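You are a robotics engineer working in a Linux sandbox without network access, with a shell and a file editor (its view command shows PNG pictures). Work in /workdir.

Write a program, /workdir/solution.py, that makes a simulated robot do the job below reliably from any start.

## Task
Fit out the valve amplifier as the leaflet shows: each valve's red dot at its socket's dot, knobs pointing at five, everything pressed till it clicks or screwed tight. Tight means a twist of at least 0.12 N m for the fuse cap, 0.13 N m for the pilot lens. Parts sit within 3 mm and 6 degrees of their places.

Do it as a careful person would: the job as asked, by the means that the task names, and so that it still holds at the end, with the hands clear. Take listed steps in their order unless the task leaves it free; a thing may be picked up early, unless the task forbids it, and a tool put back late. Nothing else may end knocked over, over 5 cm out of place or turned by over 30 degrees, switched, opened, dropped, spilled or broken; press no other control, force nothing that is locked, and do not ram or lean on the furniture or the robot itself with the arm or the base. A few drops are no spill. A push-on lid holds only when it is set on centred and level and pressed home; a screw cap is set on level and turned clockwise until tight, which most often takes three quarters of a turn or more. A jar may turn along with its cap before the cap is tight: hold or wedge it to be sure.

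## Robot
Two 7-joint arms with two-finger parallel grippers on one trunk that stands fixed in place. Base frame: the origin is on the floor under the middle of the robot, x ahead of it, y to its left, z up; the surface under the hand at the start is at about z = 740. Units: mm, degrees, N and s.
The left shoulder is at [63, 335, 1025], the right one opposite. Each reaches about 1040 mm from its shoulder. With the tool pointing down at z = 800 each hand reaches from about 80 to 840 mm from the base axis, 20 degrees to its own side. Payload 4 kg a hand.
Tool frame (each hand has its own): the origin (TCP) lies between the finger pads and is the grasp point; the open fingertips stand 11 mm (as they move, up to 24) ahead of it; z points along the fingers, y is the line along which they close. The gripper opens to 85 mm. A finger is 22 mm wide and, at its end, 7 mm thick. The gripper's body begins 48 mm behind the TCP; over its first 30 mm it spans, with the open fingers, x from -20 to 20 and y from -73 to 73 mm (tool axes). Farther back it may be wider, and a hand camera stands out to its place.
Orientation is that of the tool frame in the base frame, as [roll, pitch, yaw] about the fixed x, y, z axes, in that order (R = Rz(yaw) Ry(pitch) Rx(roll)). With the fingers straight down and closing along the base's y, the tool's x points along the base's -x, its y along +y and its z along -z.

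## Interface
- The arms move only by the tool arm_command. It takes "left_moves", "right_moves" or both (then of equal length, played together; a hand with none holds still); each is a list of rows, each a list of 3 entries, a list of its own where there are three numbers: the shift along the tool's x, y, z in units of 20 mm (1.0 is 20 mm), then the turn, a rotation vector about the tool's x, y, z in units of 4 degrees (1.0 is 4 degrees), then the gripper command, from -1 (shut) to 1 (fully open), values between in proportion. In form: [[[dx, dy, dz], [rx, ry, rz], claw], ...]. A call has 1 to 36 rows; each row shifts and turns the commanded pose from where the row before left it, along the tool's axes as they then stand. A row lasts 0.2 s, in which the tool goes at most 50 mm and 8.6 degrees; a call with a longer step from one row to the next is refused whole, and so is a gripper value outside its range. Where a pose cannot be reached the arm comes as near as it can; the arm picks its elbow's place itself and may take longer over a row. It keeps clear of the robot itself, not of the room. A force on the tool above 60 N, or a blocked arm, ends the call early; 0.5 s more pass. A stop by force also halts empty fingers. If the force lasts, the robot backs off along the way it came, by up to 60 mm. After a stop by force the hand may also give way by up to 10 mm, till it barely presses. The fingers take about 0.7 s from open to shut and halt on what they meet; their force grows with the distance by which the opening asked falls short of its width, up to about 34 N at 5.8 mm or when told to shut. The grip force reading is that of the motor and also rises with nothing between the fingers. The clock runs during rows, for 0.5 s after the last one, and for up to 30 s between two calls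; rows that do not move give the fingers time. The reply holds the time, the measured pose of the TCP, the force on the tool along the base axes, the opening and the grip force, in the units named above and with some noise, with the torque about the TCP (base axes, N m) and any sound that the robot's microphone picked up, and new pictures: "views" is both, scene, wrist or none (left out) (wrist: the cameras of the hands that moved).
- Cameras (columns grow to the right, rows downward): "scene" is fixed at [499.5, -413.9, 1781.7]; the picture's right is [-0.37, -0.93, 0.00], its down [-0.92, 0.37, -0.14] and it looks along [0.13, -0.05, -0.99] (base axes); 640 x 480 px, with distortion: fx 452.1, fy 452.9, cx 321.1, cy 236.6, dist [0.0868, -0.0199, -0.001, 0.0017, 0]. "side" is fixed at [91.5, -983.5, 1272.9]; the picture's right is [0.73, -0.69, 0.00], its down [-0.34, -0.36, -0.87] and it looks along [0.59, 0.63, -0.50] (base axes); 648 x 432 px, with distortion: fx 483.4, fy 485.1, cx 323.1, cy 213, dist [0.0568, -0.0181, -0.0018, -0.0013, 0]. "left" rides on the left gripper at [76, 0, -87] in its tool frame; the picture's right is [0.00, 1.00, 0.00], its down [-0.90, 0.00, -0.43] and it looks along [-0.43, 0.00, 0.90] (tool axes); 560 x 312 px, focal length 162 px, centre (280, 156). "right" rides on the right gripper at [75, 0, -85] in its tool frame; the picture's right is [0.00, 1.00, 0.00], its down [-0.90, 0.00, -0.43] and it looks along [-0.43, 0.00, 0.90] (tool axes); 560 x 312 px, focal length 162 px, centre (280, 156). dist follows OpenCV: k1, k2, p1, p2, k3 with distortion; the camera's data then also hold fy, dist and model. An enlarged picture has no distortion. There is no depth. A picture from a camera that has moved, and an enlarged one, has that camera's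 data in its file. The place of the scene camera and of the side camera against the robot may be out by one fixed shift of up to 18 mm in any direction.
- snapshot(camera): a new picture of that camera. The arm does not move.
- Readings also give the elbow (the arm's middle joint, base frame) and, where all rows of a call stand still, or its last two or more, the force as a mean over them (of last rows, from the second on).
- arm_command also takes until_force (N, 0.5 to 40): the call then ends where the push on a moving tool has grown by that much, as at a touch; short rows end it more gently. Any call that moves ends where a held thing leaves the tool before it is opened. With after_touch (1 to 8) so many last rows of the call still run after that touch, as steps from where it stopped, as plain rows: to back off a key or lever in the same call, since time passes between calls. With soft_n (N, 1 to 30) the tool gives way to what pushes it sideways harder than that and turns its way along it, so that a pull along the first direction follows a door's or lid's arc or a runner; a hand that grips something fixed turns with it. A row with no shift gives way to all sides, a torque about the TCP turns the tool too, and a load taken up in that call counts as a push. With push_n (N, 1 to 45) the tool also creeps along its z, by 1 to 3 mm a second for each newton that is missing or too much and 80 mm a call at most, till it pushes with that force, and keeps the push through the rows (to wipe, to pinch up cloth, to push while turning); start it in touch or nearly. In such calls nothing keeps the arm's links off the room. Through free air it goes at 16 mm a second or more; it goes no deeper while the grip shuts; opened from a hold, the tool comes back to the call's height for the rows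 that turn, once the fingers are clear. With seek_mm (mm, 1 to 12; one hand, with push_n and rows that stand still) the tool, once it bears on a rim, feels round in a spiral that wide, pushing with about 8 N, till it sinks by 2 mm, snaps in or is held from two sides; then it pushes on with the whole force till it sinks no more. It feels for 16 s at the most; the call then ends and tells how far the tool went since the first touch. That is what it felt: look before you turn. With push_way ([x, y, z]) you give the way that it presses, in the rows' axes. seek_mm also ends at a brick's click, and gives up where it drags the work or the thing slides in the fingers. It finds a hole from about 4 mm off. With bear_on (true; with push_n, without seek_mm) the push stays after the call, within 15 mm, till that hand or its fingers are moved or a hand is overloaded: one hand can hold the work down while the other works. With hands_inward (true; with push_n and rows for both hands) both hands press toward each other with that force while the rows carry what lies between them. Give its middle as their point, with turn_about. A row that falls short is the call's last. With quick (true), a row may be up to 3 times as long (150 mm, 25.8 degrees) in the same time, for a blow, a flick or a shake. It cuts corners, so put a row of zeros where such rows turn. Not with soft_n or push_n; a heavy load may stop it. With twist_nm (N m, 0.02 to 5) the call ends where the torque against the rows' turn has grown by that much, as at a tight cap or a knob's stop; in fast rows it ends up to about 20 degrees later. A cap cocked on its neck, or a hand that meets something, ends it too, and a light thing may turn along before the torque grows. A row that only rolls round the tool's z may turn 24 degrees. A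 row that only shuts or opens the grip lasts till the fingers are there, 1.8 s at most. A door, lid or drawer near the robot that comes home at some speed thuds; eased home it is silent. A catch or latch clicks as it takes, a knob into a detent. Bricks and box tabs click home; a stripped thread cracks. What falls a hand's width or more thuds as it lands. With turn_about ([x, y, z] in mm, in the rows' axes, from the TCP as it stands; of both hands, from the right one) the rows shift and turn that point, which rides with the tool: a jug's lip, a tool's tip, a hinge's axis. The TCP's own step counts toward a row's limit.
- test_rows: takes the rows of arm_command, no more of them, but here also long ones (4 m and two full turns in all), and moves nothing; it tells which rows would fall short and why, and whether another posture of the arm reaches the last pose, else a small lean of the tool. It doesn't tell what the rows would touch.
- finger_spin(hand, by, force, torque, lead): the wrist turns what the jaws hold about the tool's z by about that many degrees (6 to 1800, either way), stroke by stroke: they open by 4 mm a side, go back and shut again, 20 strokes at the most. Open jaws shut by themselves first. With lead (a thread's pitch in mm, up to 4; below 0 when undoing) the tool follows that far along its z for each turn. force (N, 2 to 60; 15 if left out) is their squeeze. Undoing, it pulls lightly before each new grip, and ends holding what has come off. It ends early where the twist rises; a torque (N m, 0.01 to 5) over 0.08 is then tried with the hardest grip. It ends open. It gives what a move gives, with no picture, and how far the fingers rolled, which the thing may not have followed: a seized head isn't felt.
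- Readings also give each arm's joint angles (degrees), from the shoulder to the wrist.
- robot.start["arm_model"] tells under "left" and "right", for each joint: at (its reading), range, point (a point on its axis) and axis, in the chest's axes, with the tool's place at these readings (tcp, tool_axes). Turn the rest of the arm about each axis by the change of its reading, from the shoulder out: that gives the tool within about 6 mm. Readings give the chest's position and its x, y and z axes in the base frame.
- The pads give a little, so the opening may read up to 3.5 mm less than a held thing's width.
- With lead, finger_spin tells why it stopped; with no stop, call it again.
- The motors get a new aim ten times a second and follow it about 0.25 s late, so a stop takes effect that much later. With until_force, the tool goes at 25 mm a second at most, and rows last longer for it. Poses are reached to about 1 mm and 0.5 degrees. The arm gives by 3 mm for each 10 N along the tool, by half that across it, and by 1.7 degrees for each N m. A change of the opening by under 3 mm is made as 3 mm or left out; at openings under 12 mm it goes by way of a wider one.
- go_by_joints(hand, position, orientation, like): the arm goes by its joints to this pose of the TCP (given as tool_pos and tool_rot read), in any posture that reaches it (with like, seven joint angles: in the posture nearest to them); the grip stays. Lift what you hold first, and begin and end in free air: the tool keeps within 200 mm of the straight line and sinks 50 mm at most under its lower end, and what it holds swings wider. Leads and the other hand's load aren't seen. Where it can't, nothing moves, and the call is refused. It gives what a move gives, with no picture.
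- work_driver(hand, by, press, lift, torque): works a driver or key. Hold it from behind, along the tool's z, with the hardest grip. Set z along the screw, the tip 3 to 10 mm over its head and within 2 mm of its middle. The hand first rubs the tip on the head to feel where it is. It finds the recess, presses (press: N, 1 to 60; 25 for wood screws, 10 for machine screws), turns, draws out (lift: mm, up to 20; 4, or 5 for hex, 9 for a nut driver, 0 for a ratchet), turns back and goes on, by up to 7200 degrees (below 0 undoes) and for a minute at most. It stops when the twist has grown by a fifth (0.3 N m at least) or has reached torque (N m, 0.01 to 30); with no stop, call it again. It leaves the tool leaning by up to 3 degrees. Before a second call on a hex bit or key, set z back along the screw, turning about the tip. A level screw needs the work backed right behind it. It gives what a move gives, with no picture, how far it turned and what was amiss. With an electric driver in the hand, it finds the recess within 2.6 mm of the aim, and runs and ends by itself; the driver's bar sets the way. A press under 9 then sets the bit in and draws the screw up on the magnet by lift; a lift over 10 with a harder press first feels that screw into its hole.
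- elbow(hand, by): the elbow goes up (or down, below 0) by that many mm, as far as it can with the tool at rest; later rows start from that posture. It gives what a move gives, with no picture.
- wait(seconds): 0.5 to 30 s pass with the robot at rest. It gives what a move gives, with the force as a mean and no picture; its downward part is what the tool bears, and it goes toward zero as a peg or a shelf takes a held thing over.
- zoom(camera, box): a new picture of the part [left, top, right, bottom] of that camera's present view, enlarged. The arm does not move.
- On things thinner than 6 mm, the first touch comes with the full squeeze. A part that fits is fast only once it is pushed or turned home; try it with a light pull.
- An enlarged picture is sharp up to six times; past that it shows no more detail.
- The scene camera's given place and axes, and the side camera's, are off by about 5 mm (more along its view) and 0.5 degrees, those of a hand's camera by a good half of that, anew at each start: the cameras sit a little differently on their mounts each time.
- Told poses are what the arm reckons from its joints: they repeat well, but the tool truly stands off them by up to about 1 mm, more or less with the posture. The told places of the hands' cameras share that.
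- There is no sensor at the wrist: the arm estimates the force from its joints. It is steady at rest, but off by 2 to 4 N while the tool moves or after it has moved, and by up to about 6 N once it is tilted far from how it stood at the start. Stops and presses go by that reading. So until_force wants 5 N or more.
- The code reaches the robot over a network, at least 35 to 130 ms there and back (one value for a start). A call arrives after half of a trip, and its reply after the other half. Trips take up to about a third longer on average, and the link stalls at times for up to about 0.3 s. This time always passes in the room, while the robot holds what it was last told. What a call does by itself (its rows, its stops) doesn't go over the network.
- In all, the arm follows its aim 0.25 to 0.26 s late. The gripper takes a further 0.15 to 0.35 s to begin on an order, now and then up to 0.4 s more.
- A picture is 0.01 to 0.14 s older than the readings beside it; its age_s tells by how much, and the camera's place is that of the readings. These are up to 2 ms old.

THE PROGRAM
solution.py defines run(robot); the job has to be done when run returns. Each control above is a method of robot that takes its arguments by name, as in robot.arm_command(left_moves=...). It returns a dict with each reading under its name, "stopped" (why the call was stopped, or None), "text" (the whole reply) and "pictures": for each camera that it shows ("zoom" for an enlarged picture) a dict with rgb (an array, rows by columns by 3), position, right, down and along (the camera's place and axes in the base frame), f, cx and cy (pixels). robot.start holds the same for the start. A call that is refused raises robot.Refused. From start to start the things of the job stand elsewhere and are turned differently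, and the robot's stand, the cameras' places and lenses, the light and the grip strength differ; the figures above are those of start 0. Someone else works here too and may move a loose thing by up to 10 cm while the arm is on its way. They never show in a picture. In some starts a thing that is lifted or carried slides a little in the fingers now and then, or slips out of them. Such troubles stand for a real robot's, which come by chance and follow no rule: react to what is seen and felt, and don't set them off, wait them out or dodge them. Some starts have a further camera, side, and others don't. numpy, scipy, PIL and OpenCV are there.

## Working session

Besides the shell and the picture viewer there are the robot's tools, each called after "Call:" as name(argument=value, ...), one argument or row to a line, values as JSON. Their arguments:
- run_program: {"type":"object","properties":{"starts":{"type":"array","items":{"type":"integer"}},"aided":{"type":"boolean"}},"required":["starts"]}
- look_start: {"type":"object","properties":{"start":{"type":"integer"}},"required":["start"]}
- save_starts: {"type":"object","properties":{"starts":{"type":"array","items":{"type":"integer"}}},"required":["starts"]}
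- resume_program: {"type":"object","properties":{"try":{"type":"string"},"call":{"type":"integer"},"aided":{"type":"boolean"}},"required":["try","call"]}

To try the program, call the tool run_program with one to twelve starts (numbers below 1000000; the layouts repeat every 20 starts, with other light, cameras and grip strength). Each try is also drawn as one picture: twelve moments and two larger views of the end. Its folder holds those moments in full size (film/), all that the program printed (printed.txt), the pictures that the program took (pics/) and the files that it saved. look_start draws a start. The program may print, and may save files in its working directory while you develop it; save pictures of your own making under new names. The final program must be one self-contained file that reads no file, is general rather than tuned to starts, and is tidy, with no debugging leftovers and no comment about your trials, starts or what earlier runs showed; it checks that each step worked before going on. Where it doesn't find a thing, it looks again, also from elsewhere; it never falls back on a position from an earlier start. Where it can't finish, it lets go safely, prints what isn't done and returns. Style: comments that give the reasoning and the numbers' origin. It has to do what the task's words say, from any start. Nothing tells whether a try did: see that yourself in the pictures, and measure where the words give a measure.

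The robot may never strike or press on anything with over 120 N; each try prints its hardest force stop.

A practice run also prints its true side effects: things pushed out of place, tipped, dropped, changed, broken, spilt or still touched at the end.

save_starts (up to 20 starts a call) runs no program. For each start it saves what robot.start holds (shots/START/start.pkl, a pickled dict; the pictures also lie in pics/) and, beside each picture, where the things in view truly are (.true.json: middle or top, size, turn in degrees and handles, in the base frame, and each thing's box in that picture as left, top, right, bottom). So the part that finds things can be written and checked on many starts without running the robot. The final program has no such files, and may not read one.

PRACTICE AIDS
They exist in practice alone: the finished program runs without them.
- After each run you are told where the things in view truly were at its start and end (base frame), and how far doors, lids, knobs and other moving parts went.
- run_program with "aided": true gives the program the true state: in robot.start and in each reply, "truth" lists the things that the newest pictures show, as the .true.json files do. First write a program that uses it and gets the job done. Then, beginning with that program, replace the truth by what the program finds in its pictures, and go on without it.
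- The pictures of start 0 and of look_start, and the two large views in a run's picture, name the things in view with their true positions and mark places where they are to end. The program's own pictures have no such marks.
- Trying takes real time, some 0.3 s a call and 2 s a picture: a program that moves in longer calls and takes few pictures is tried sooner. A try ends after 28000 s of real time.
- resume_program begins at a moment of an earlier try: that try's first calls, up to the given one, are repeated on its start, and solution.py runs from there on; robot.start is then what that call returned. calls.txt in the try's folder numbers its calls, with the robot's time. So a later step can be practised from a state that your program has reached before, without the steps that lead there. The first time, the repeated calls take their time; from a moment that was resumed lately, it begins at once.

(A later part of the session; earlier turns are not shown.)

View /workdir/v/sc0.png

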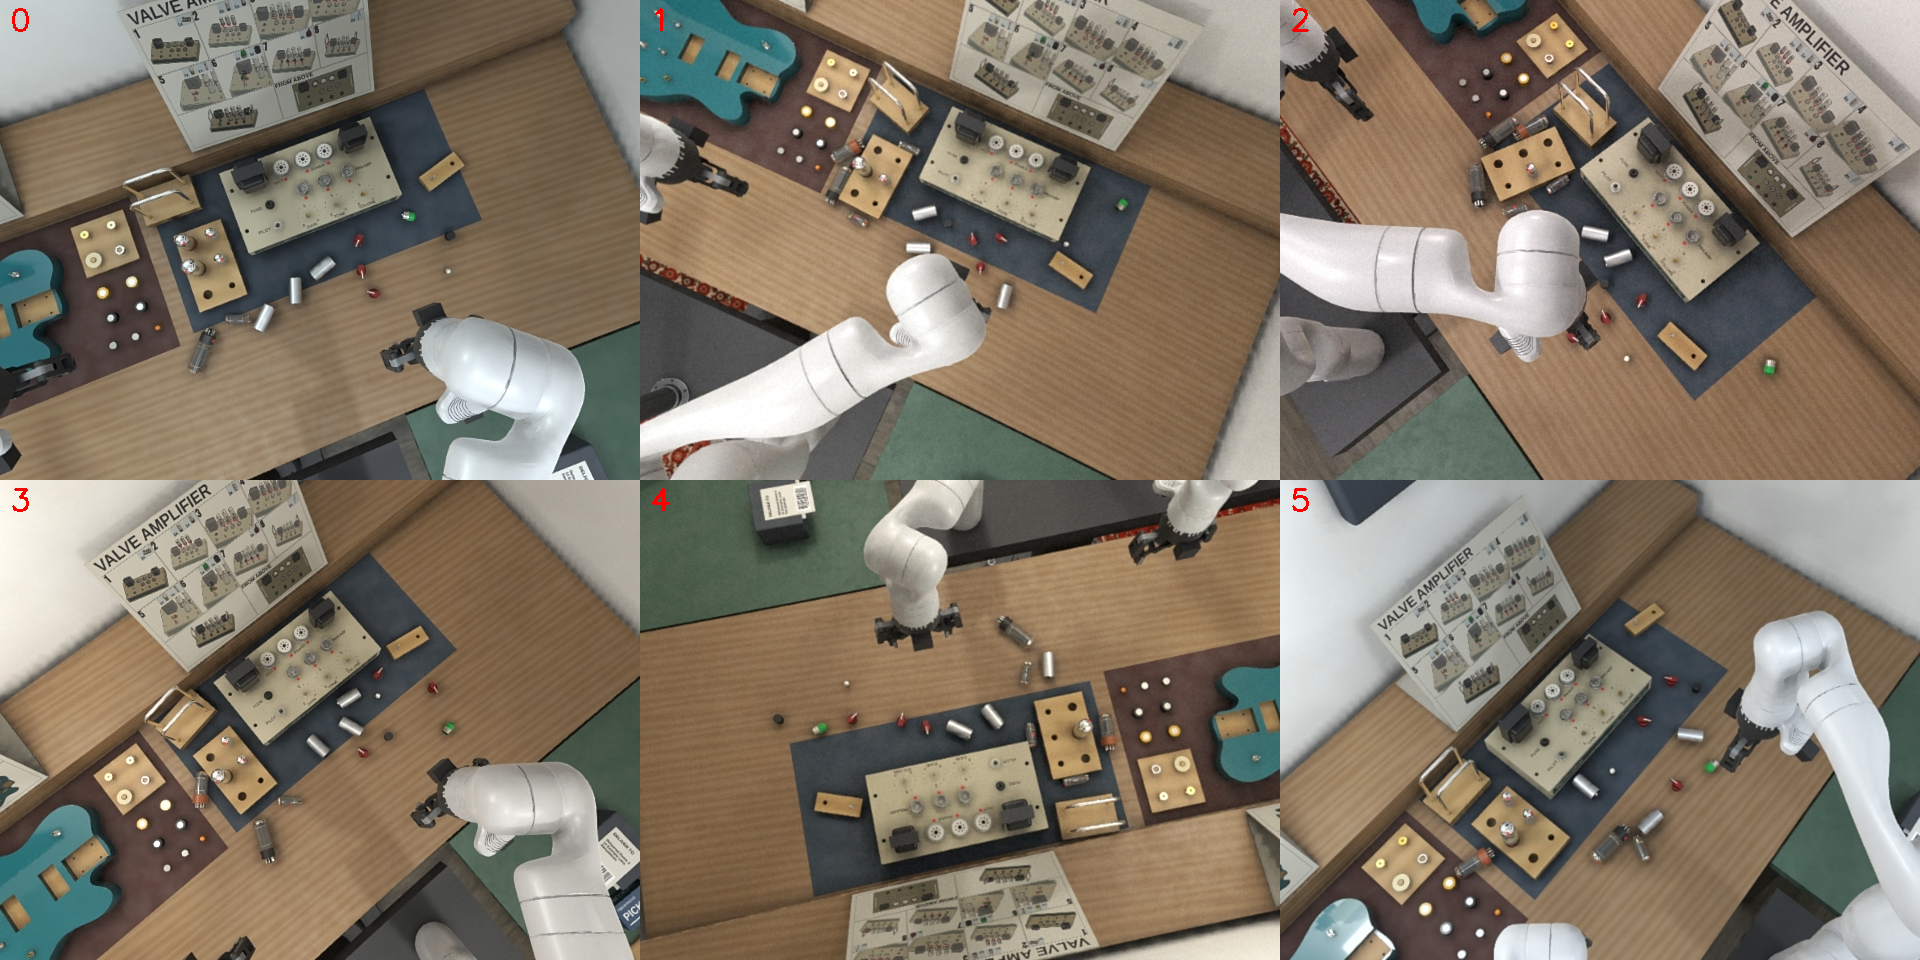

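View /workdir/v/sc6.png

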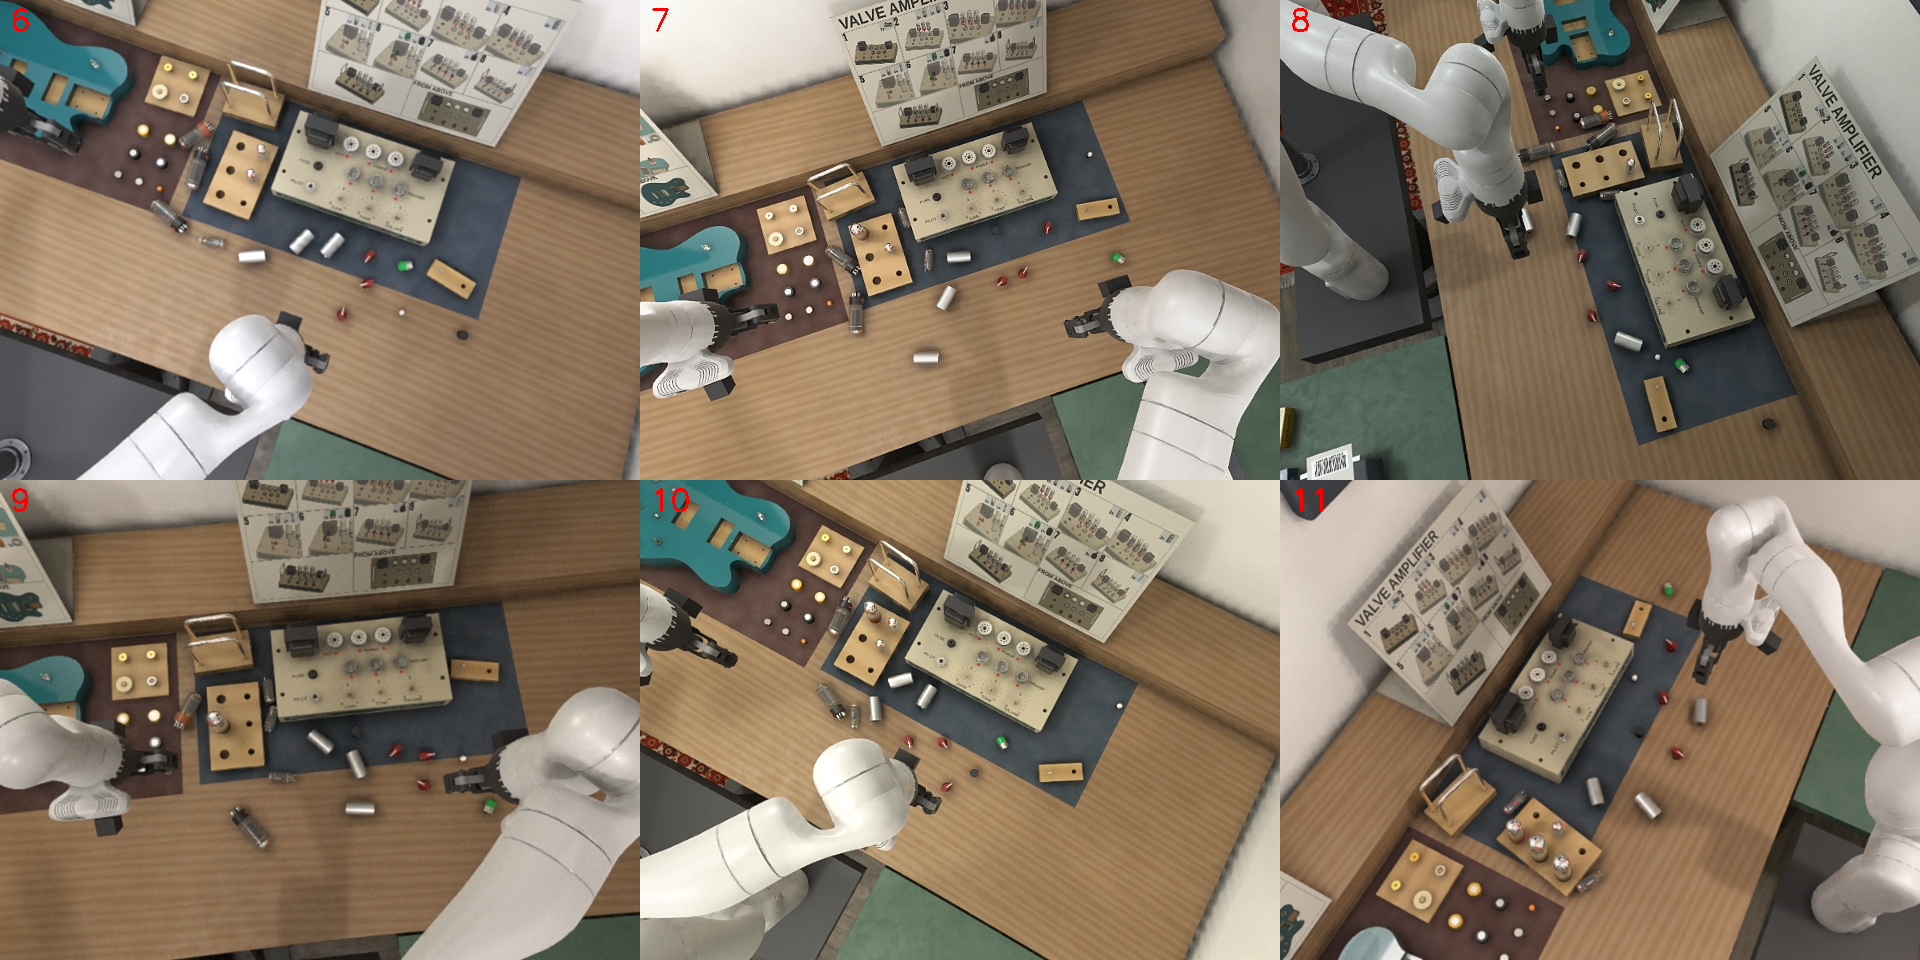

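```bash
cd /workdir; cat > solution.py <<'E'
import numpy as np, cv2
def run(robot):
    for i,(cam,box) in enumerate([('side',[370,20,620,220]),('side',[400,40,510,115]),('side',[500,60,610,135]),('side',[380,85,490,160]),('side',[480,105,590,180]),('side',[370,130,480,205]),('side',[460,145,570,220]),
        ('scene',[210,110,410,260]),('side',[300,150,520,320]),('side',[150,110,370,260]),('side',[340,280,560,400])]):
        r=robot.zoom(camera=cam,box=box)
        p=r['pictures']['zoom']
        print(i,{k:(v.shape if k=='rgb' else v) for k,v in p.items()}, r['clock'])
    print(r['text'])
E
```

```text
(no output)
```

Call:
run_program(
  starts=[0],
  aided=true,
)

```text
start 0: the program crashed; ended at 0 s after 1 calls; force stops 0; side effects: none; picture: runs/002_start0/film.png
truly, at the start (base frame, mm): glass fuse middle [659.0, -757.0, 760.0], turned -74.0 degrees; pilot bulb middle [451.0, -705.0, 752.0], turned -8.0 degrees; guard rail middle [805.0, -179.0, 814.0], turned 0.0 degrees; guard rail middle [853.0, -179.0, 814.0], turned 0.0 degrees; rectifier valve middle [717.0, -192.0, 791.0], turned -65.0 degrees; power valve middle [657.0, -192.0, 798.0], turned -130.0 degrees; power valve middle [488.0, -140.0, 756.0], turned 52.0 degrees; preamp valve middle [717.0, -248.0, 782.0], turned -120.0 degrees; shield can middle [535.0, -373.0, 754.0], turned -19.0 degrees; preamp valve middle [657.0, -248.0, 782.0], turned -45.0 degrees; shield can middle [504.0, -288.0, 754.0], turned 133.0 degrees; preamp valve middle [522.0, -233.0, 750.0], turned 163.0 degrees; shield can middle [559.0, -447.0, 754.0], turned 109.0 degrees; pointer knob middle [519.0, -527.0, 750.0], turned 77.0 degrees; pointer knob middle [586.0, -546.0, 750.0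], turned 45.0 degrees; pointer knob middle [466.0, -533.0, 750.0], turned -35.0 degrees
truly, at the end (base frame, mm): glass fuse middle [659.0, -757.0, 760.0], turned -74.0 degrees; pilot bulb middle [451.0, -705.0, 752.0], turned -8.0 degrees; guard rail middle [805.0, -179.0, 814.0], turned 0.0 degrees; guard rail middle [853.0, -179.0, 814.0], turned 0.0 degrees; rectifier valve middle [717.0, -192.0, 791.0], turned -65.0 degrees; power valve middle [657.0, -192.0, 798.0], turned -130.0 degrees; power valve middle [488.0, -140.0, 756.0], turned 52.0 degrees; preamp valve middle [717.0, -248.0, 782.0], turned -120.0 degrees; shield can middle [535.0, -373.0, 754.0], turned -19.0 degrees; preamp valve middle [657.0, -248.0, 782.0], turned -45.0 degrees; shield can middle [504.0, -288.0, 754.0], turned 133.0 degrees; preamp valve middle [522.0, -233.0, 750.0], turned 163.0 degrees; shield can middle [559.0, -447.0, 754.0], turned 109.0 degrees; pointer knob middle [519.0, -527.0, 750.0], turned 77.0 degrees; pointer knob middle [586.0, -546.0, 750.0], turned 45.0 degrees; pointer knob middle [466.0, -533.0, 750.0], turned -35.0 degrees
Traceback (most recent call last):
  File "solution.py", line 7, in run
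    print(i,{k:(v.shape if k=='rgb' else v) for k,v in p.items()}, r['clock'])
                                                                   ~^^^^^^^^^
KeyError: 'clock'
```

```bash
cd /workdir; sed -i "s/, r\['clock'\])/)/" solution.py; cat >> solution.py <<'E'
    print(r.keys())
    print(robot.start['truth'] if 'truth' in robot.start else None)
E
```

```text
(no output)
```

Call:
run_program(
  starts=[0],
)

```text
start 0: the program ran to its end; ended at 2 s after 11 calls; force stops 0; side effects: none; picture: runs/003_start0/film.png
truly, at the start (base frame, mm): glass fuse middle [659.0, -757.0, 760.0], turned -74.0 degrees; pilot bulb middle [451.0, -705.0, 752.0], turned -8.0 degrees; guard rail middle [805.0, -179.0, 814.0], turned 0.0 degrees; guard rail middle [853.0, -179.0, 814.0], turned 0.0 degrees; rectifier valve middle [717.0, -192.0, 791.0], turned -65.0 degrees; power valve middle [657.0, -192.0, 798.0], turned -130.0 degrees; power valve middle [488.0, -140.0, 756.0], turned 52.0 degrees; preamp valve middle [717.0, -248.0, 782.0], turned -120.0 degrees; shield can middle [535.0, -373.0, 754.0], turned -19.0 degrees; preamp valve middle [657.0, -248.0, 782.0], turned -45.0 degrees; shield can middle [504.0, -288.0, 754.0], turned 133.0 degrees; preamp valve middle [522.0, -233.0, 750.0], turned 163.0 degrees; shield can middle [559.0, -447.0, 754.0], turned 109.0 degrees; pointer knob middle [519.0, -527.0, 750.0], turned 77.0 degrees; pointer knob middle [586.0, -546.0, 750.0], turned 45.0 degrees; pointer knob middle [466.0, -533.0, 750.0], turned -35.0 degrees
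truly, at the end (base frame, mm): glass fuse middle [659.0, -757.0, 760.0], turned -74.0 degrees; pilot bulb middle [451.0, -705.0, 752.0], turned -8.0 degrees; guard rail middle [805.0, -179.0, 814.0], turned 0.0 degrees; guard rail middle [853.0, -179.0, 814.0], turned 0.0 degrees; rectifier valve middle [717.0, -192.0, 791.0], turned -65.0 degrees; power valve middle [657.0, -192.0, 798.0], turned -130.0 degrees; power valve middle [488.0, -140.0, 756.0], turned 52.0 degrees; preamp valve middle [717.0, -248.0, 782.0], turned -120.0 degrees; shield can middle [535.0, -373.0, 754.0], turned -19.0 degrees; preamp valve middle [657.0, -248.0, 782.0], turned -45.0 degrees; shield can middle [504.0, -288.0, 754.0], turned 133.0 degrees; preamp valve middle [522.0, -233.0, 750.0], turned 163.0 degrees; shield can middle [559.0, -447.0, 754.0], turned 109.0 degrees; pointer knob middle [519.0, -527.0, 750.0], turned 77.0 degrees; pointer knob middle [586.0, -546.0, 750.0], turned 45.0 degrees; pointer knob middle [466.0, -533.0, 750.0], turned -35.0 degrees
': (436, 648, 3)}
2 {'position': array([  91.5, -983.5, 1272.9]), 'right': array([ 0.7274, -0.6862,  0.    ]), 'down': array([-0.3425, -0.3631, -0.8665]), 'along': array([ 0.5946,  0.6303, -0.4991]), 'f': 2835.5, 'cx': -1016.8, 'cy': 882.3, 'age_s': 0.092, 'rgb': (436, 648, 3)}
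3 {'position': array([  91.5, -983.5, 1272.9]), 'right': array([ 0.7274, -0.6862,  0.    ]), 'down': array([-0.3425, -0.3631, -0.8665]), 'along': array([ 0.5946,  0.6303, -0.4991]), 'f': 2832.4, 'cx': -327.9, 'cy': 743.0, 'age_s': 0.065, 'rgb': (436, 648, 3)}
4 {'position': array([  91.5, -983.5, 1272.9]), 'right': array([ 0.7274, -0.6862,  0.    ]), 'down': array([-0.3425, -0.3631, -0.8665]), 'along': array([ 0.5946,  0.6303, -0.4991]), 'f': 2832.4, 'cx': -903.8, 'cy': 624.4, 'age_s': 0.092, 'rgb': (436, 648, 3)}
5 {'position': array([  91.5, -983.5, 1272.9]), 'right': array([ 0.7274, -0.6862,  0.    ]), 'down': array([-0.3425, -0.3631, -0.8665]), 'along': array([ 0.5946,  0.6303, -0.4991]), 'f': 2826.3, 'cx': -269.5, 'cy': 482.2, 'age_s': 0.089, 'rgb': (436, 648, 3)}
6 {'position': array([  91.5, -983.5, 1272.9]), 'right': array([ 0.7274, -0.6862,  0.    ]), 'down': array([-0.3425, -0.3631, -0.8665]), 'along': array([ 0.5946,  0.6303, -0.4991]), 'f': 2832.4, 'cx': -790.3, 'cy': 394.3, 'age_s': 0.082, 'rgb': (436, 648, 3)}
7 {'position': array([ 499.5, -413.9, 1781.7]), 'right': array([-0.3687, -0.9295,  0.    ]), 'down': array([-0.921 ,  0.3654, -0.1351]), 'along': array([ 0.1256, -0.0498, -0.9908]), 'f': 1452.5, 'cx': 355.4, 'cy': 404.0, 'age_s': 0.068, 'rgb': (480, 640, 3)}
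8 {'position': array([  91.5, -983.5, 1272.9]), 'right': array([ 0.7274, -0.6862,  0.    ]), 'down': array([-0.3425, -0.3631, -0.8665]), 'along': array([ 0.5946,  0.6303, -0.4991]), 'f': 1247.3, 'cx': 101.4, 'cy': 161.6, 'age_s': 0.096, 'rgb': (436, 648, 3)}
9 {'position': array([  91.5, -983.5, 1272.9]), 'right': array([ 0.7274, -0.6862,  0.    ]), 'down': array([-0.3425, -0.3631, -0.8665]), 'along': array([ 0.5946,  0.6303, -0.4991]), 'f': 1414.7, 'cx': 506.4, 'cy': 299.1, 'age_s': 0.076, 'rgb': (436, 648, 3)}
10 {'position': array([  91.5, -983.5, 1272.9]), 'right': array([ 0.7274, -0.6862,  0.    ]), 'down': array([-0.3425, -0.3631, -0.8665]), 'along': array([ 0.5946,  0.6303, -0.4991]), 'f': 1440.1, 'cx': -50.4, 'cy': -156.5, 'age_s': 0.083, 'rgb': (436, 648, 3)}
2.98 times; it has an f, cx and cy of its own
dict_keys(['stopped', 'text', '2.98 times; it has an f, cx and cy of its own', 'pictures'])
None
```

```bash
cd /workdir; ls -R runs/003_start0 | head -60; cat runs/003_start0/calls.txt; cat > mont.py <<'E'
import sys,cv2,numpy as np
def mont(out,files,cols=3,scale=1.0,label=True):
    ims=[cv2.imread(f) if isinstance(f,str) else f for f in files]
    ims=[cv2.resize(i,None,fx=scale,fy=scale,interpolation=cv2.INTER_AREA if scale<1 else cv2.INTER_CUBIC) for i in ims]
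    h=max(i.shape[0] for i in ims); w=max(i.shape[1] for i in ims)
    rows=(len(ims)+cols-1)//cols
    M=np.zeros((rows*h,cols*w,3),np.uint8)
    for k,i in enumerate(ims):
        r,c=divmod(k,cols); M[r*h:r*h+i.shape[0],c*w:c*w+i.shape[1]]=i
        if label and isinstance(files[k],str): cv2.putText(M,files[k].split('/')[-1][:-4],(c*w+3,r*h+12),0,0.4,(0,255,255),1)
    cv2.imwrite(out,M)
if __name__=='__main__':
    mont(sys.argv[1],sys.argv[4:],int(sys.argv[2]),float(sys.argv[3]))
E
python3 mont.py v/a.png 3 1 $(ls runs/003_start0/pics/*zoom*.png | sed -n 2,7p);  python3 mont.py v/b.png 2 1 $(ls runs/003_start0/pics/*zoom*.png | sed -n 8,11p)
```

```text
runs/003_start0:
calls.txt
film
film.png
pics
printed.txt
solution.py

runs/003_start0/film:
00_0s.png
01_0s.png
02_0s.png
03_0s.png
04_0s.png
05_0s.png
06_2s.png
07_2s.png
08_2s.png
09_2s.png
10_2s.png
11_2s.png

runs/003_start0/pics:
000_left.json
000_left.png
000_right.json
000_right.png
000_scene.json
000_scene.png
000_side.json
000_side.png
001_zoom.json
001_zoom.png
002_zoom.json
002_zoom.png
003_zoom.json
003_zoom.png
004_zoom.json
004_zoom.png
005_zoom.json
005_zoom.png
006_zoom.json
006_zoom.png
007_zoom.json
007_zoom.png
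008_zoom.json
008_zoom.png
009_zoom.json
009_zoom.png
010_zoom.json
010_zoom.png
011_zoom.json
011_zoom.png
1 0.1 s zoom
2 0.3 s zoom
3 0.4 s zoom
4 0.6 s zoom
5 0.7 s zoom
6 0.9 s zoom
7 1.0 s zoom
8 1.2 s zoom
9 1.3 s zoom
10 1.5 s zoom
11 1.6 s zoom
```

View /workdir/v/a.png

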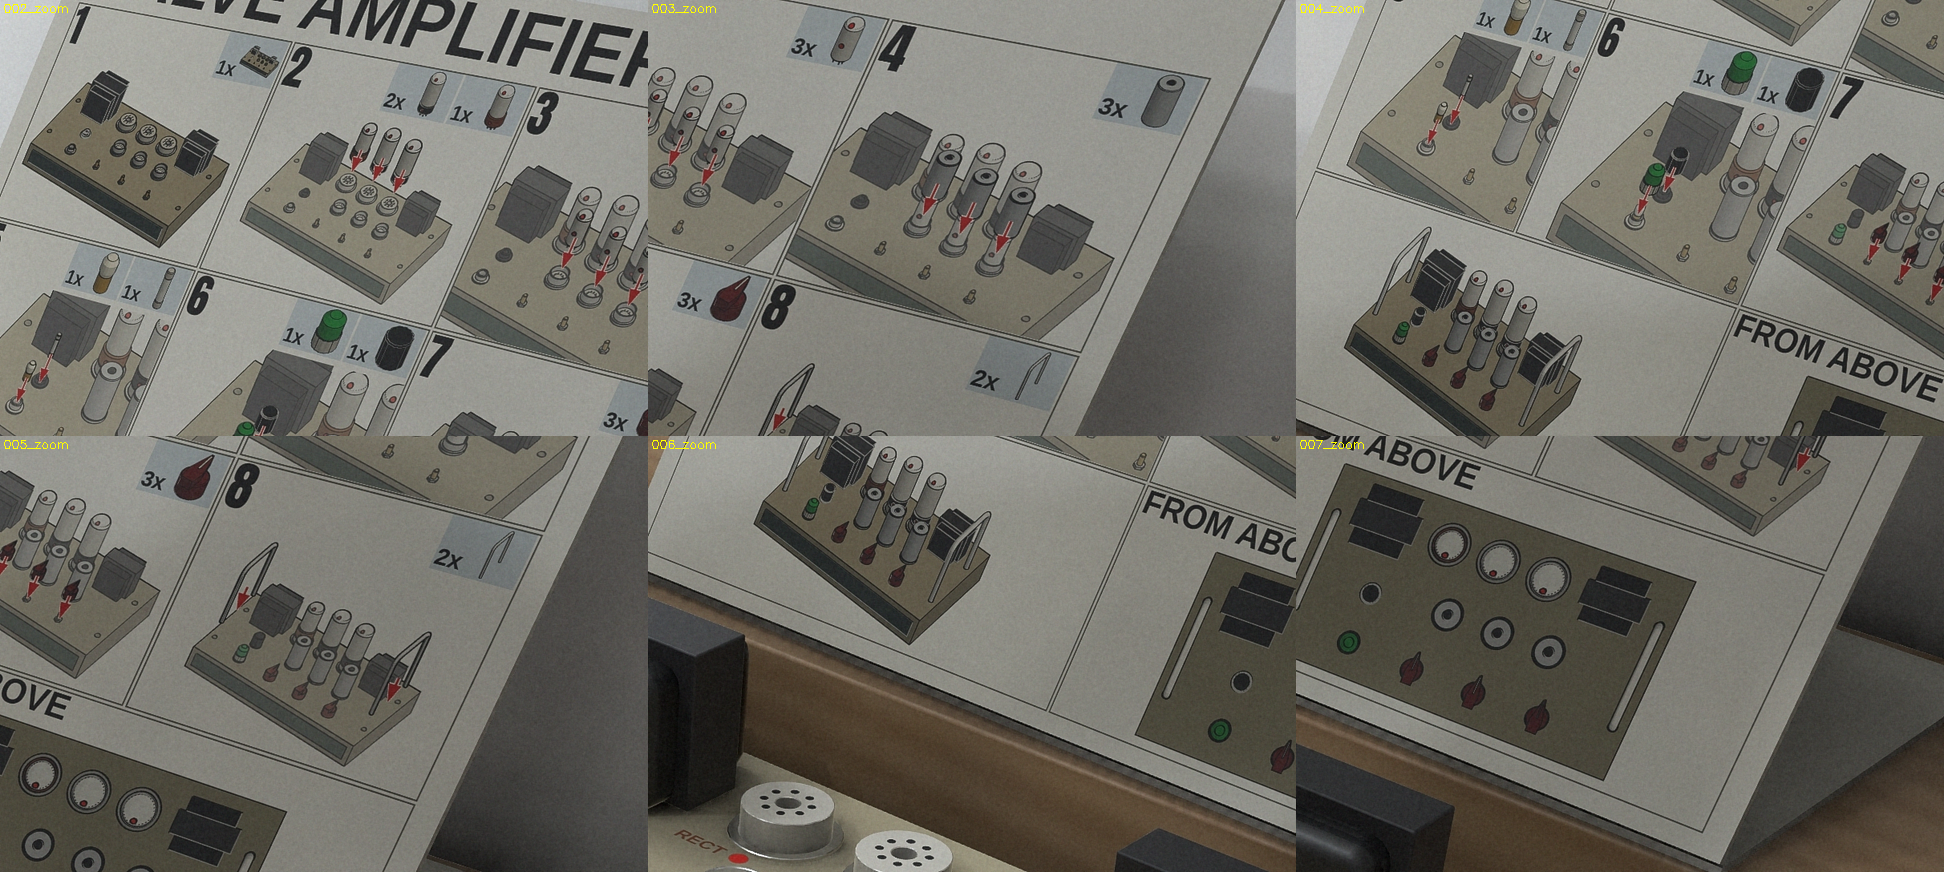

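View /workdir/v/b.png

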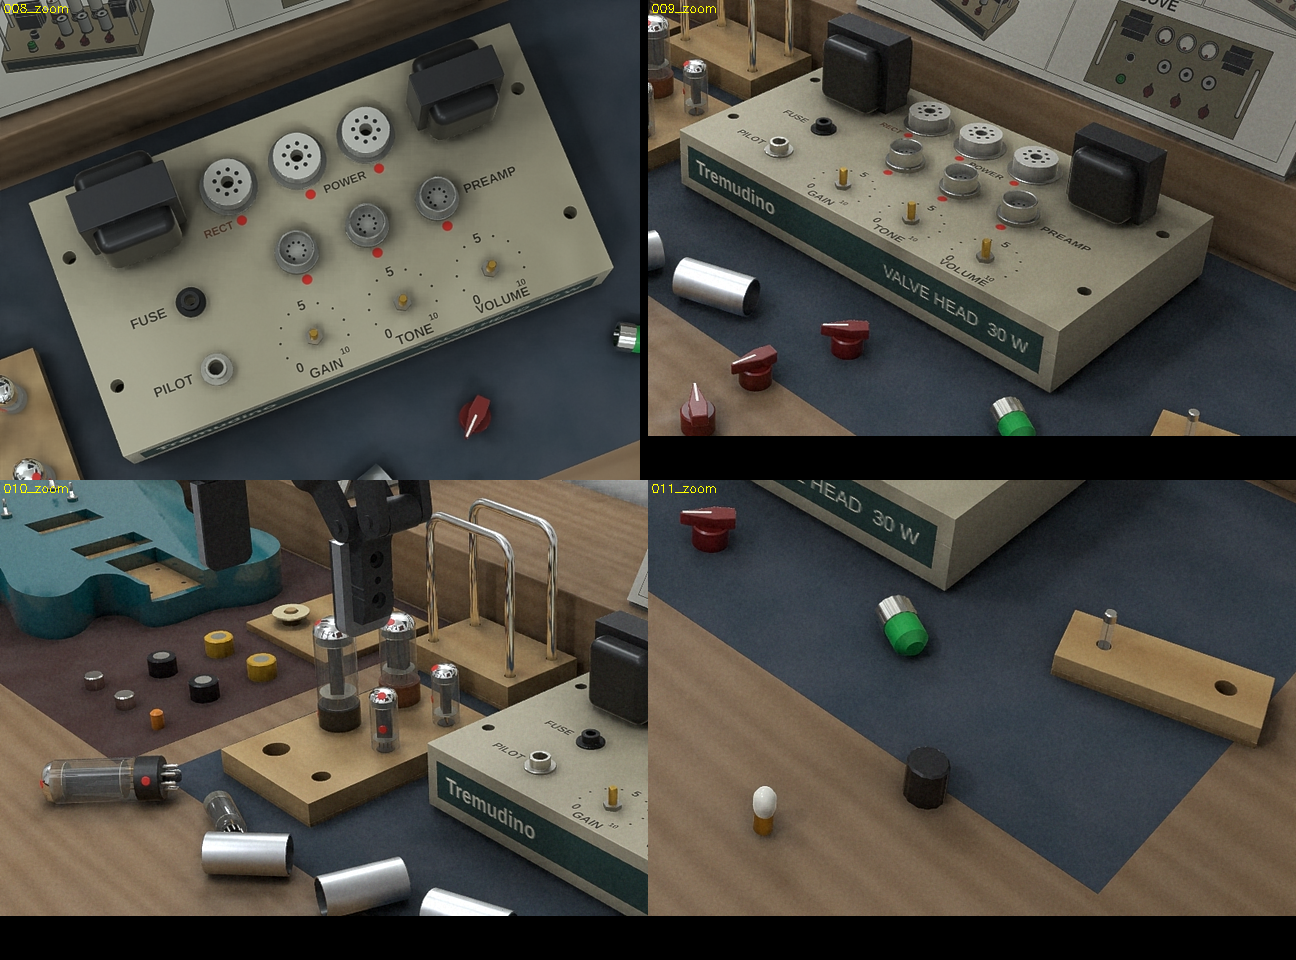

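```bash
cd /workdir; python3 -c "
import json
for i in range(20):
    T={}
    for c in ['scene','side','left','right']:
        for t in json.load(open(f'shots/{i}/pics/000_{c}.true.json'))['things']:
            T[(t['name'],tuple(t['centre']))]=t
    print(i,'; '.join('%s %d,%d,%d y%d%s'%(''.join(w[:3] for w in t['name'].split()),*t['centre'],t['yaw'],' t%d'%t['tilt'] if t['tilt'] else '') for t in T.values()))
"; python3 -c "
import cv2
im=cv2.imread('runs/003_start0/film.png'); print(im.shape)"
```

```text
0 glafus 659,-757,760 y-74; pilbul 451,-705,752 y-8; guarai 805,-179,814 y0; guarai 853,-179,814 y0; recval 717,-192,791 y-65; powval 657,-192,798 y-130; powval 488,-140,756 y52 t92; preval 717,-248,782 y-120; shican 535,-373,754 y-19 t90; preval 657,-248,782 y-45; shican 504,-288,754 y133 t90; preval 522,-233,750 y163 t91; shican 559,-447,754 y109 t90; poikno 519,-527,750 y77; poikno 586,-546,750 y45; poikno 466,-533,750 y-35
1 glafus 605,-702,760 y-100; pilbul 651,-697,752 y-67; guarai 774,-175,814 y-16; guarai 820,-189,814 y-16; recval 638,-114,756 y64 t92; powval 610,-180,798 y-133; powval 552,-131,756 y-87 t90; preval 709,-248,750 y-176 t91; shican 494,-375,754 y112 t90; preval 608,-236,782 y-48; shican 578,-353,754 y-51 t90; preval 495,-206,750 y176 t91; shican 475,-612,754 y8 t90; poikno 569,-486,750 y-54; poikno 512,-533,750 y108; poikno 599,-549,750 y174
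2 glafus 577,-702,760 y-81; pilbul 475,-680,752 y-28; guarai 713,-210,814 y5; guarai 761,-206,814 y5; recval 624,-153,756 y-86 t93; powval 563,-117,756 y-85 t92; powval 451,-188,756 y147 t92; preval 592,-294,750 y89 t91; shican 587,-435,754 y130 t90; preval 562,-247,782 y-58; shican 443,-420,754 y-44 t90; preval 484,-283,750 y-116 t91; shican 592,-508,754 y-20 t90; poikno 493,-587,750 y-13; poikno 572,-609,750 y114; poikno 415,-580,750 y-160
3 glafus 626,-714,760 y-99; pilbul 566,-597,752 y113; guarai 794,-207,814 y11; guarai 841,-198,814 y11; recval 661,-128,756 y-119 t92; powval 646,-193,798 y-129; powval 474,-172,756 y-108 t92; preval 708,-248,782 y-119; shican 607,-539,754 y-96 t90; preval 648,-249,782 y-44; shican 549,-498,754 y-160 t90; preval 508,-272,750 y-37 t91; shican 565,-406,754 y7 t90; poikno 483,-480,750 y-73; poikno 609,-636,750 y-166; poikno 494,-715,750 y80
4 pilbul 425,-678,752 y1; guarai 805,-217,814 y-2; guarai 853,-219,814 y-2; recval 657,-126,756 y93 t93; powval 645,-189,798 y-130; powval 383,-274,756 y-48 t92; preval 746,-220,750 y-178 t91; shican 582,-450,754 y-128 t90; preval 627,-293,750 y-98 t91; shican 479,-217,754 y-10 t90; preval 485,-271,750 y-112 t91; shican 569,-369,754 y-154 t90; poikno 532,-572,750 y67; poikno 562,-520,750 y-91; poikno 505,-680,750 y29; fuscap 473,-843,750 y-141
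5 pilbul 579,-443,752 y105; guarai 788,-195,814 y1; guarai 836,-194,814 y1; recval 674,-107,756 y-8 t94; powval 645,-189,798 y-130; powval 481,-315,756 y-3 t92; preval 705,-245,782 y-120; shican 499,-624,754 y30 t90; preval 645,-245,782 y-45; shican 602,-379,754 y-3 t90; preval 426,-348,750 y65 t91; shican 445,-403,754 y82 t90; poikno 452,-509,750 y-90; poikno 601,-588,750 y117; poikno 619,-713,750 y-62; fuscap 559,-735,750 y121
6 glafus 601,-717,760 y-103; pilbul 489,-666,752 y-56; guarai 804,-198,814 y2; guarai 852,-196,814 y2; recval 716,-98,756 y63 t94; powval 642,-128,756 y97 t92; powval 518,-111,756 y-17 t92; preval 721,-260,782 y-122; shican 562,-408,754 y154 t90; preval 661,-258,782 y-47; shican 496,-318,754 y-64 t90; preval 496,-219,750 y-168 t91; shican 577,-476,754 y-23 t90; poikno 522,-575,750 y34; poikno 579,-561,750 y73; poikno 443,-546,750 y-84
7 pilbul 721,-790,752 y146; guarai 788,-178,814 y7; guarai 836,-172,814 y7; recval 705,-189,791 y-65; powval 659,-125,756 y-51 t92; powval 528,-120,756 y77 t92; preval 714,-297,750 y-85 t91; shican 578,-396,754 y-102 t90; preval 645,-245,782 y-45; shican 376,-248,754 y74 t90; preval 593,-321,750 y-110 t91; shican 493,-336,754 y-48 t90; poikno 487,-476,750 y22; poikno 576,-626,750 y57; poikno 492,-534,750 y-139; fuscap 612,-502,750 y149
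8 pilbul 621,-684,752 y72; guarai 779,-192,814 y-7; guarai 827,-199,814 y-7; recval 671,-72,756 y90 t93; powval 668,-127,756 y121 t92; powval 499,-121,756 y-82 t92; preval 705,-245,782 y-120; shican 429,-299,754 y-86 t90; preval 644,-287,750 y81 t91; shican 535,-343,754 y-120 t90; preval 540,-210,750 y3 t91; shican 573,-635,754 y142 t90; poikno 530,-421,750 y148; poikno 582,-508,750 y-127; poikno 515,-560,750 y-169; fuscap 787,-865,750 y-83
9 pilbul 526,-681,752 y94; guarai 788,-200,814 y3; guarai 836,-197,814 y3; recval 688,-116,756 y58 t94; powval 645,-189,798 y-130; powval 431,-231,756 y131 t92; preval 717,-291,750 y-92 t91; shican 536,-462,754 y17 t90; preval 652,-292,750 y-108 t91; shican 447,-457,754 y82 t90; preval 527,-304,750 y-7 t91; shican 591,-392,754 y43 t90; poikno 481,-593,750 y-31; poikno 539,-609,750 y-177; poikno 555,-545,750 y39; fuscap 605,-468,750 y105
10 pilbul 794,-810,752 y144; guarai 782,-196,814 y-6; guarai 830,-201,814 y-6; recval 705,-189,791 y-65; powval 667,-113,756 y100 t92; powval 475,-199,756 y-22 t92; preval 705,-245,782 y-120; shican 507,-299,754 y-144 t90; preval 645,-245,782 y-45; shican 600,-320,754 y-45 t90; preval 471,-263,750 y-55 t91; shican 594,-394,754 y-2 t90; poikno 478,-410,750 y132; poikno 515,-483,750 y156; poikno 429,-541,750 y-121; fuscap 488,-582,750 y157
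11 pilbul 614,-609,752 y-99; guarai 781,-177,814 y-13; guarai 828,-187,814 y-13; recval 662,-169,791 y-76; powval 603,-158,798 y-141; powval 544,-146,798 y-41; preval 705,-231,750 y-15 t91; shican 566,-322,754 y131 t90; preval 592,-213,782 y-56; shican 446,-594,754 y109 t90; preval 494,-158,750 y-27 t91; shican 457,-346,754 y155 t90; poikno 450,-482,750 y73; poikno 531,-592,750 y44; poikno 577,-730,750 y-104; fuscap 544,-493,750 y-61
12 pilbul 451,-473,752 y17; guarai 756,-219,814 y22; guarai 800,-201,814 y22; recval 641,-133,759 y71 t98; powval 590,-184,798 y-146; powval 533,-168,798 y-46; preval 679,-248,750 y-20 t91; shican 578,-366,754 y-159 t90; preval 575,-238,782 y-61; shican 512,-486,754 y20 t90; preval 459,-211,750 y142 t91; shican 496,-393,754 y-142 t90; poikno 593,-520,750 y-127; poikno 572,-626,750 y19; poikno 456,-617,750 y155; fuscap 844,-746,750 y-116
13 pilbul 475,-762,752 y37; guarai 792,-222,814 y0; guarai 840,-223,814 y0; recval 688,-109,756 y-174 t94; powval 657,-93,756 y174 t91; powval 539,-112,756 y-142 t92; preval 749,-243,750 y-12 t91; shican 457,-182,754 y-81 t90; preval 645,-245,782 y-45; shican 469,-403,754 y-169 t90; preval 521,-258,750 y152 t91; shican 574,-315,754 y-60 t90; poikno 579,-383,750 y66; poikno 544,-546,750 y146; poikno 473,-541,750 y-44; fuscap 555,-430,750 y-16
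14 glafus 607,-703,760 y-89; pilbul 719,-804,752 y-178; guarai 793,-168,814 y-7; guarai 840,-174,814 y-7; recval 705,-189,791 y-65; powval 661,-116,756 y-30 t91; powval 503,-183,756 y-36 t92; preval 705,-245,782 y-120; shican 540,-306,754 y-47 t90; preval 645,-245,782 y-45; shican 480,-377,754 y-9 t90; preval 597,-289,750 y-98 t91; shican 591,-426,754 y75 t90; poikno 602,-561,750 y-154; poikno 467,-564,750 y-32; poikno 575,-618,750 y-157
15 pilbul 564,-792,752 y118; guarai 796,-223,814 y2; guarai 844,-221,814 y2; recval 722,-147,791 y-67; powval 662,-145,798 y-132; powval 476,-177,756 y26 t92; preval 720,-203,782 y-122; shican 428,-313,754 y-51 t90; preval 629,-295,750 y-78 t91; shican 478,-591,754 y-157 t90; preval 531,-336,750 y108 t91; shican 592,-572,754 y-82 t90; poikno 446,-465,750 y128; poikno 554,-638,750 y-10; poikno 562,-726,750 y-153; fuscap 635,-716,750 y133
16 pilbul 584,-857,752 y-58; guarai 797,-176,814 y2; guarai 845,-174,814 y2; recval 705,-189,791 y-65; powval 656,-112,756 y131 t92; powval 470,-145,756 y40 t92; preval 703,-286,750 y81 t91; shican 410,-390,754 y170 t90; preval 645,-245,782 y-45; shican 742,-126,754 y128 t90; preval 541,-226,750 y1 t91; shican 602,-323,754 y52 t90; poikno 493,-489,750 y27; poikno 553,-509,750 y-119; poikno 480,-617,750 y80; fuscap 572,-440,750 y-9
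17 pilbul 469,-665,752 y-127; guarai 798,-203,814 y14; guarai 845,-191,814 y14; recval 721,-141,783 y-121; powval 646,-124,756 y-111 t92; powval 422,-264,756 y7 t92; preval 712,-259,782 y-121; shican 529,-469,754 y-23 t90; preval 652,-258,782 y-46; shican 502,-393,754 y21 t90; preval 592,-257,782 y-76; shican 573,-345,754 y-83 t90; poikno 561,-531,750 y176; poikno 571,-599,750 y100; poikno 462,-514,750 y12; fuscap 764,-752,750 y-25
18 glafus 739,-792,760 y-116; pilbul 607,-469,752 y-131; guarai 791,-210,814 y0; guarai 839,-210,814 y0; recval 730,-139,756 y-99 t94; powval 636,-85,756 y-14 t90; powval 567,-109,756 y-33 t92; preval 705,-245,782 y-120; shican 562,-411,754 y-18 t90; preval 645,-245,782 y-45; shican 505,-526,754 y-99 t90; preval 497,-203,750 y152 t91; shican 463,-416,754 y39 t90; poikno 560,-530,750 y43; poikno 594,-587,750 y100; poikno 573,-727,750 y-32
19 pilbul 770,-845,752 y-135; guarai 791,-180,814 y2; guarai 839,-178,814 y2; recval 709,-150,791 y-65; powval 649,-151,798 y-130; powval 505,-232,756 y-179 t92; preval 710,-206,782 y-120; shican 430,-452,754 y-7 t90; preval 650,-207,782 y-45; shican 472,-358,754 y6 t90; preval 592,-265,750 y-169 t91; shican 542,-417,754 y111 t90; poikno 550,-525,750 y-44; poikno 569,-652,750 y-34; poikno 433,-657,750 y103; fuscap 597,-581,750 y127
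(1000, 1280, 3)
```

View /workdir/runs/003_start0/film.png

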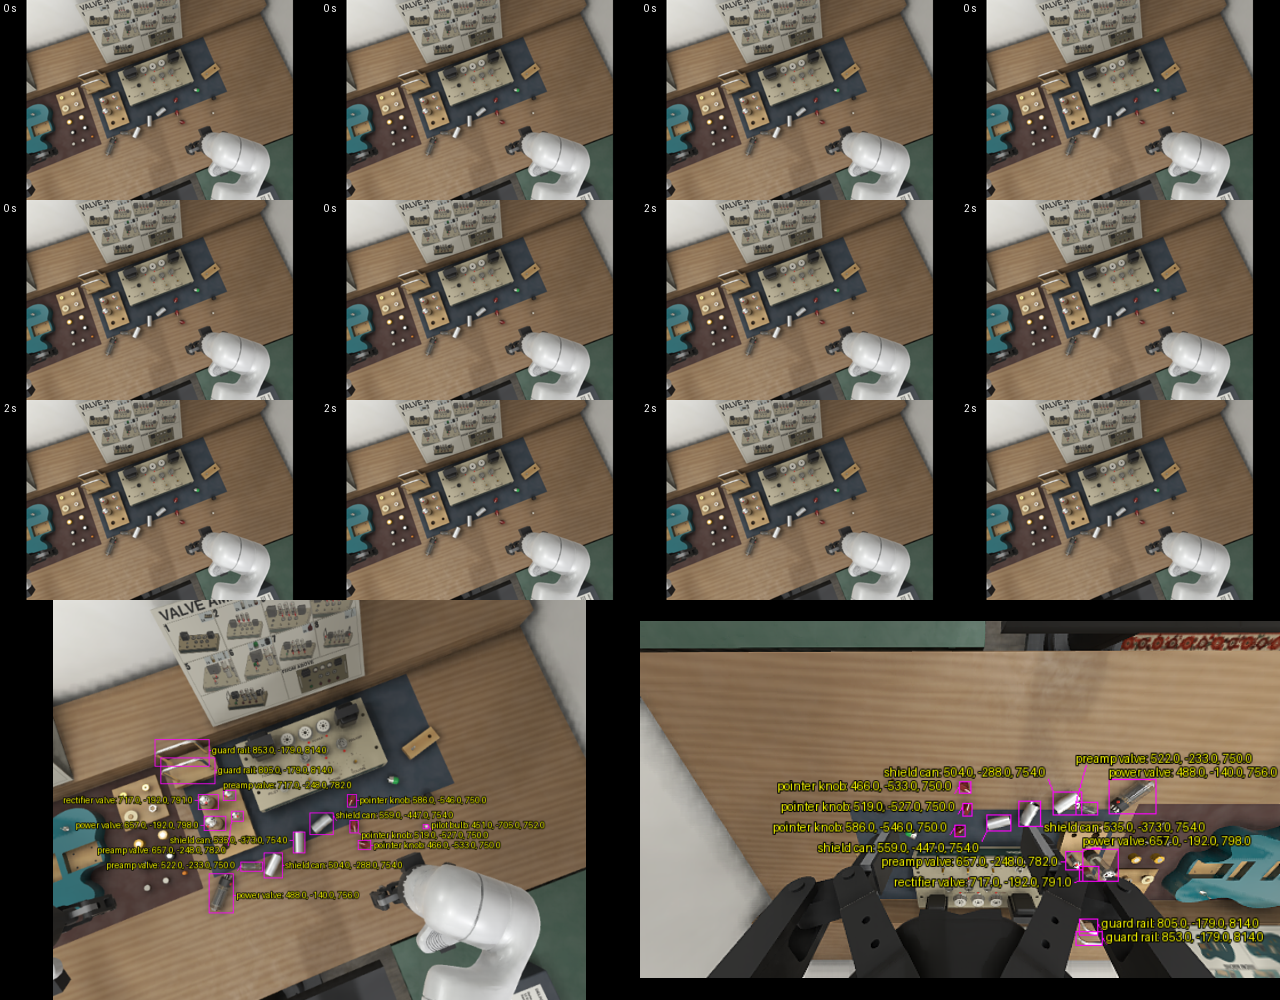

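```bash
cd /workdir; cat > rect.py <<'E'
import pickle,cv2,numpy as np
from mont import mont
def project(p,P):
    d=P-p['position']; x=d@p['right']; y=d@p['down']; z=d@p['along']
    x=x/z;y=y/z
    if 'dist' in p:
        k1,k2,p1,p2,k3=p['dist']; r2=x*x+y*y; k=1+k1*r2+k2*r2*r2+k3*r2**3
        x,y=x*k+2*p1*x*y+p2*(r2+2*x*x), y*k+p1*(r2+2*y*y)+2*p2*x*y
    return np.stack([p['f']*x+p['cx'],p.get('fy',p['f'])*y+p['cy']],-1)
def ortho(p,x0,x1,y0,y1,z,s):
    xs=np.arange(x1,x0,-s); ys=np.arange(y1,y0,-s)
    X,Y=np.meshgrid(xs,ys,indexing='ij')
    uv=project(p,np.stack([X,Y,np.full_like(X,z,dtype=float)],-1)).astype(np.float32)
    return cv2.remap(p['rgb'],uv[...,0],uv[...,1],cv2.INTER_CUBIC)
if __name__=='__main__':
    ims=[]
    for i in range(20):
        s=pickle.load(open(f'shots/{i}/start.pkl','rb'))
        im=ortho(s['pictures']['scene'],330,930,-950,0,750,1.5)[:,:,::-1].copy()
        cv2.putText(im,str(i),(10,30),0,1,(0,0,255),2)
        ims.append(im)
    mont('v/a.png',ims[11:],3)
E
python3 rect.py
```

```text
(no output)
```

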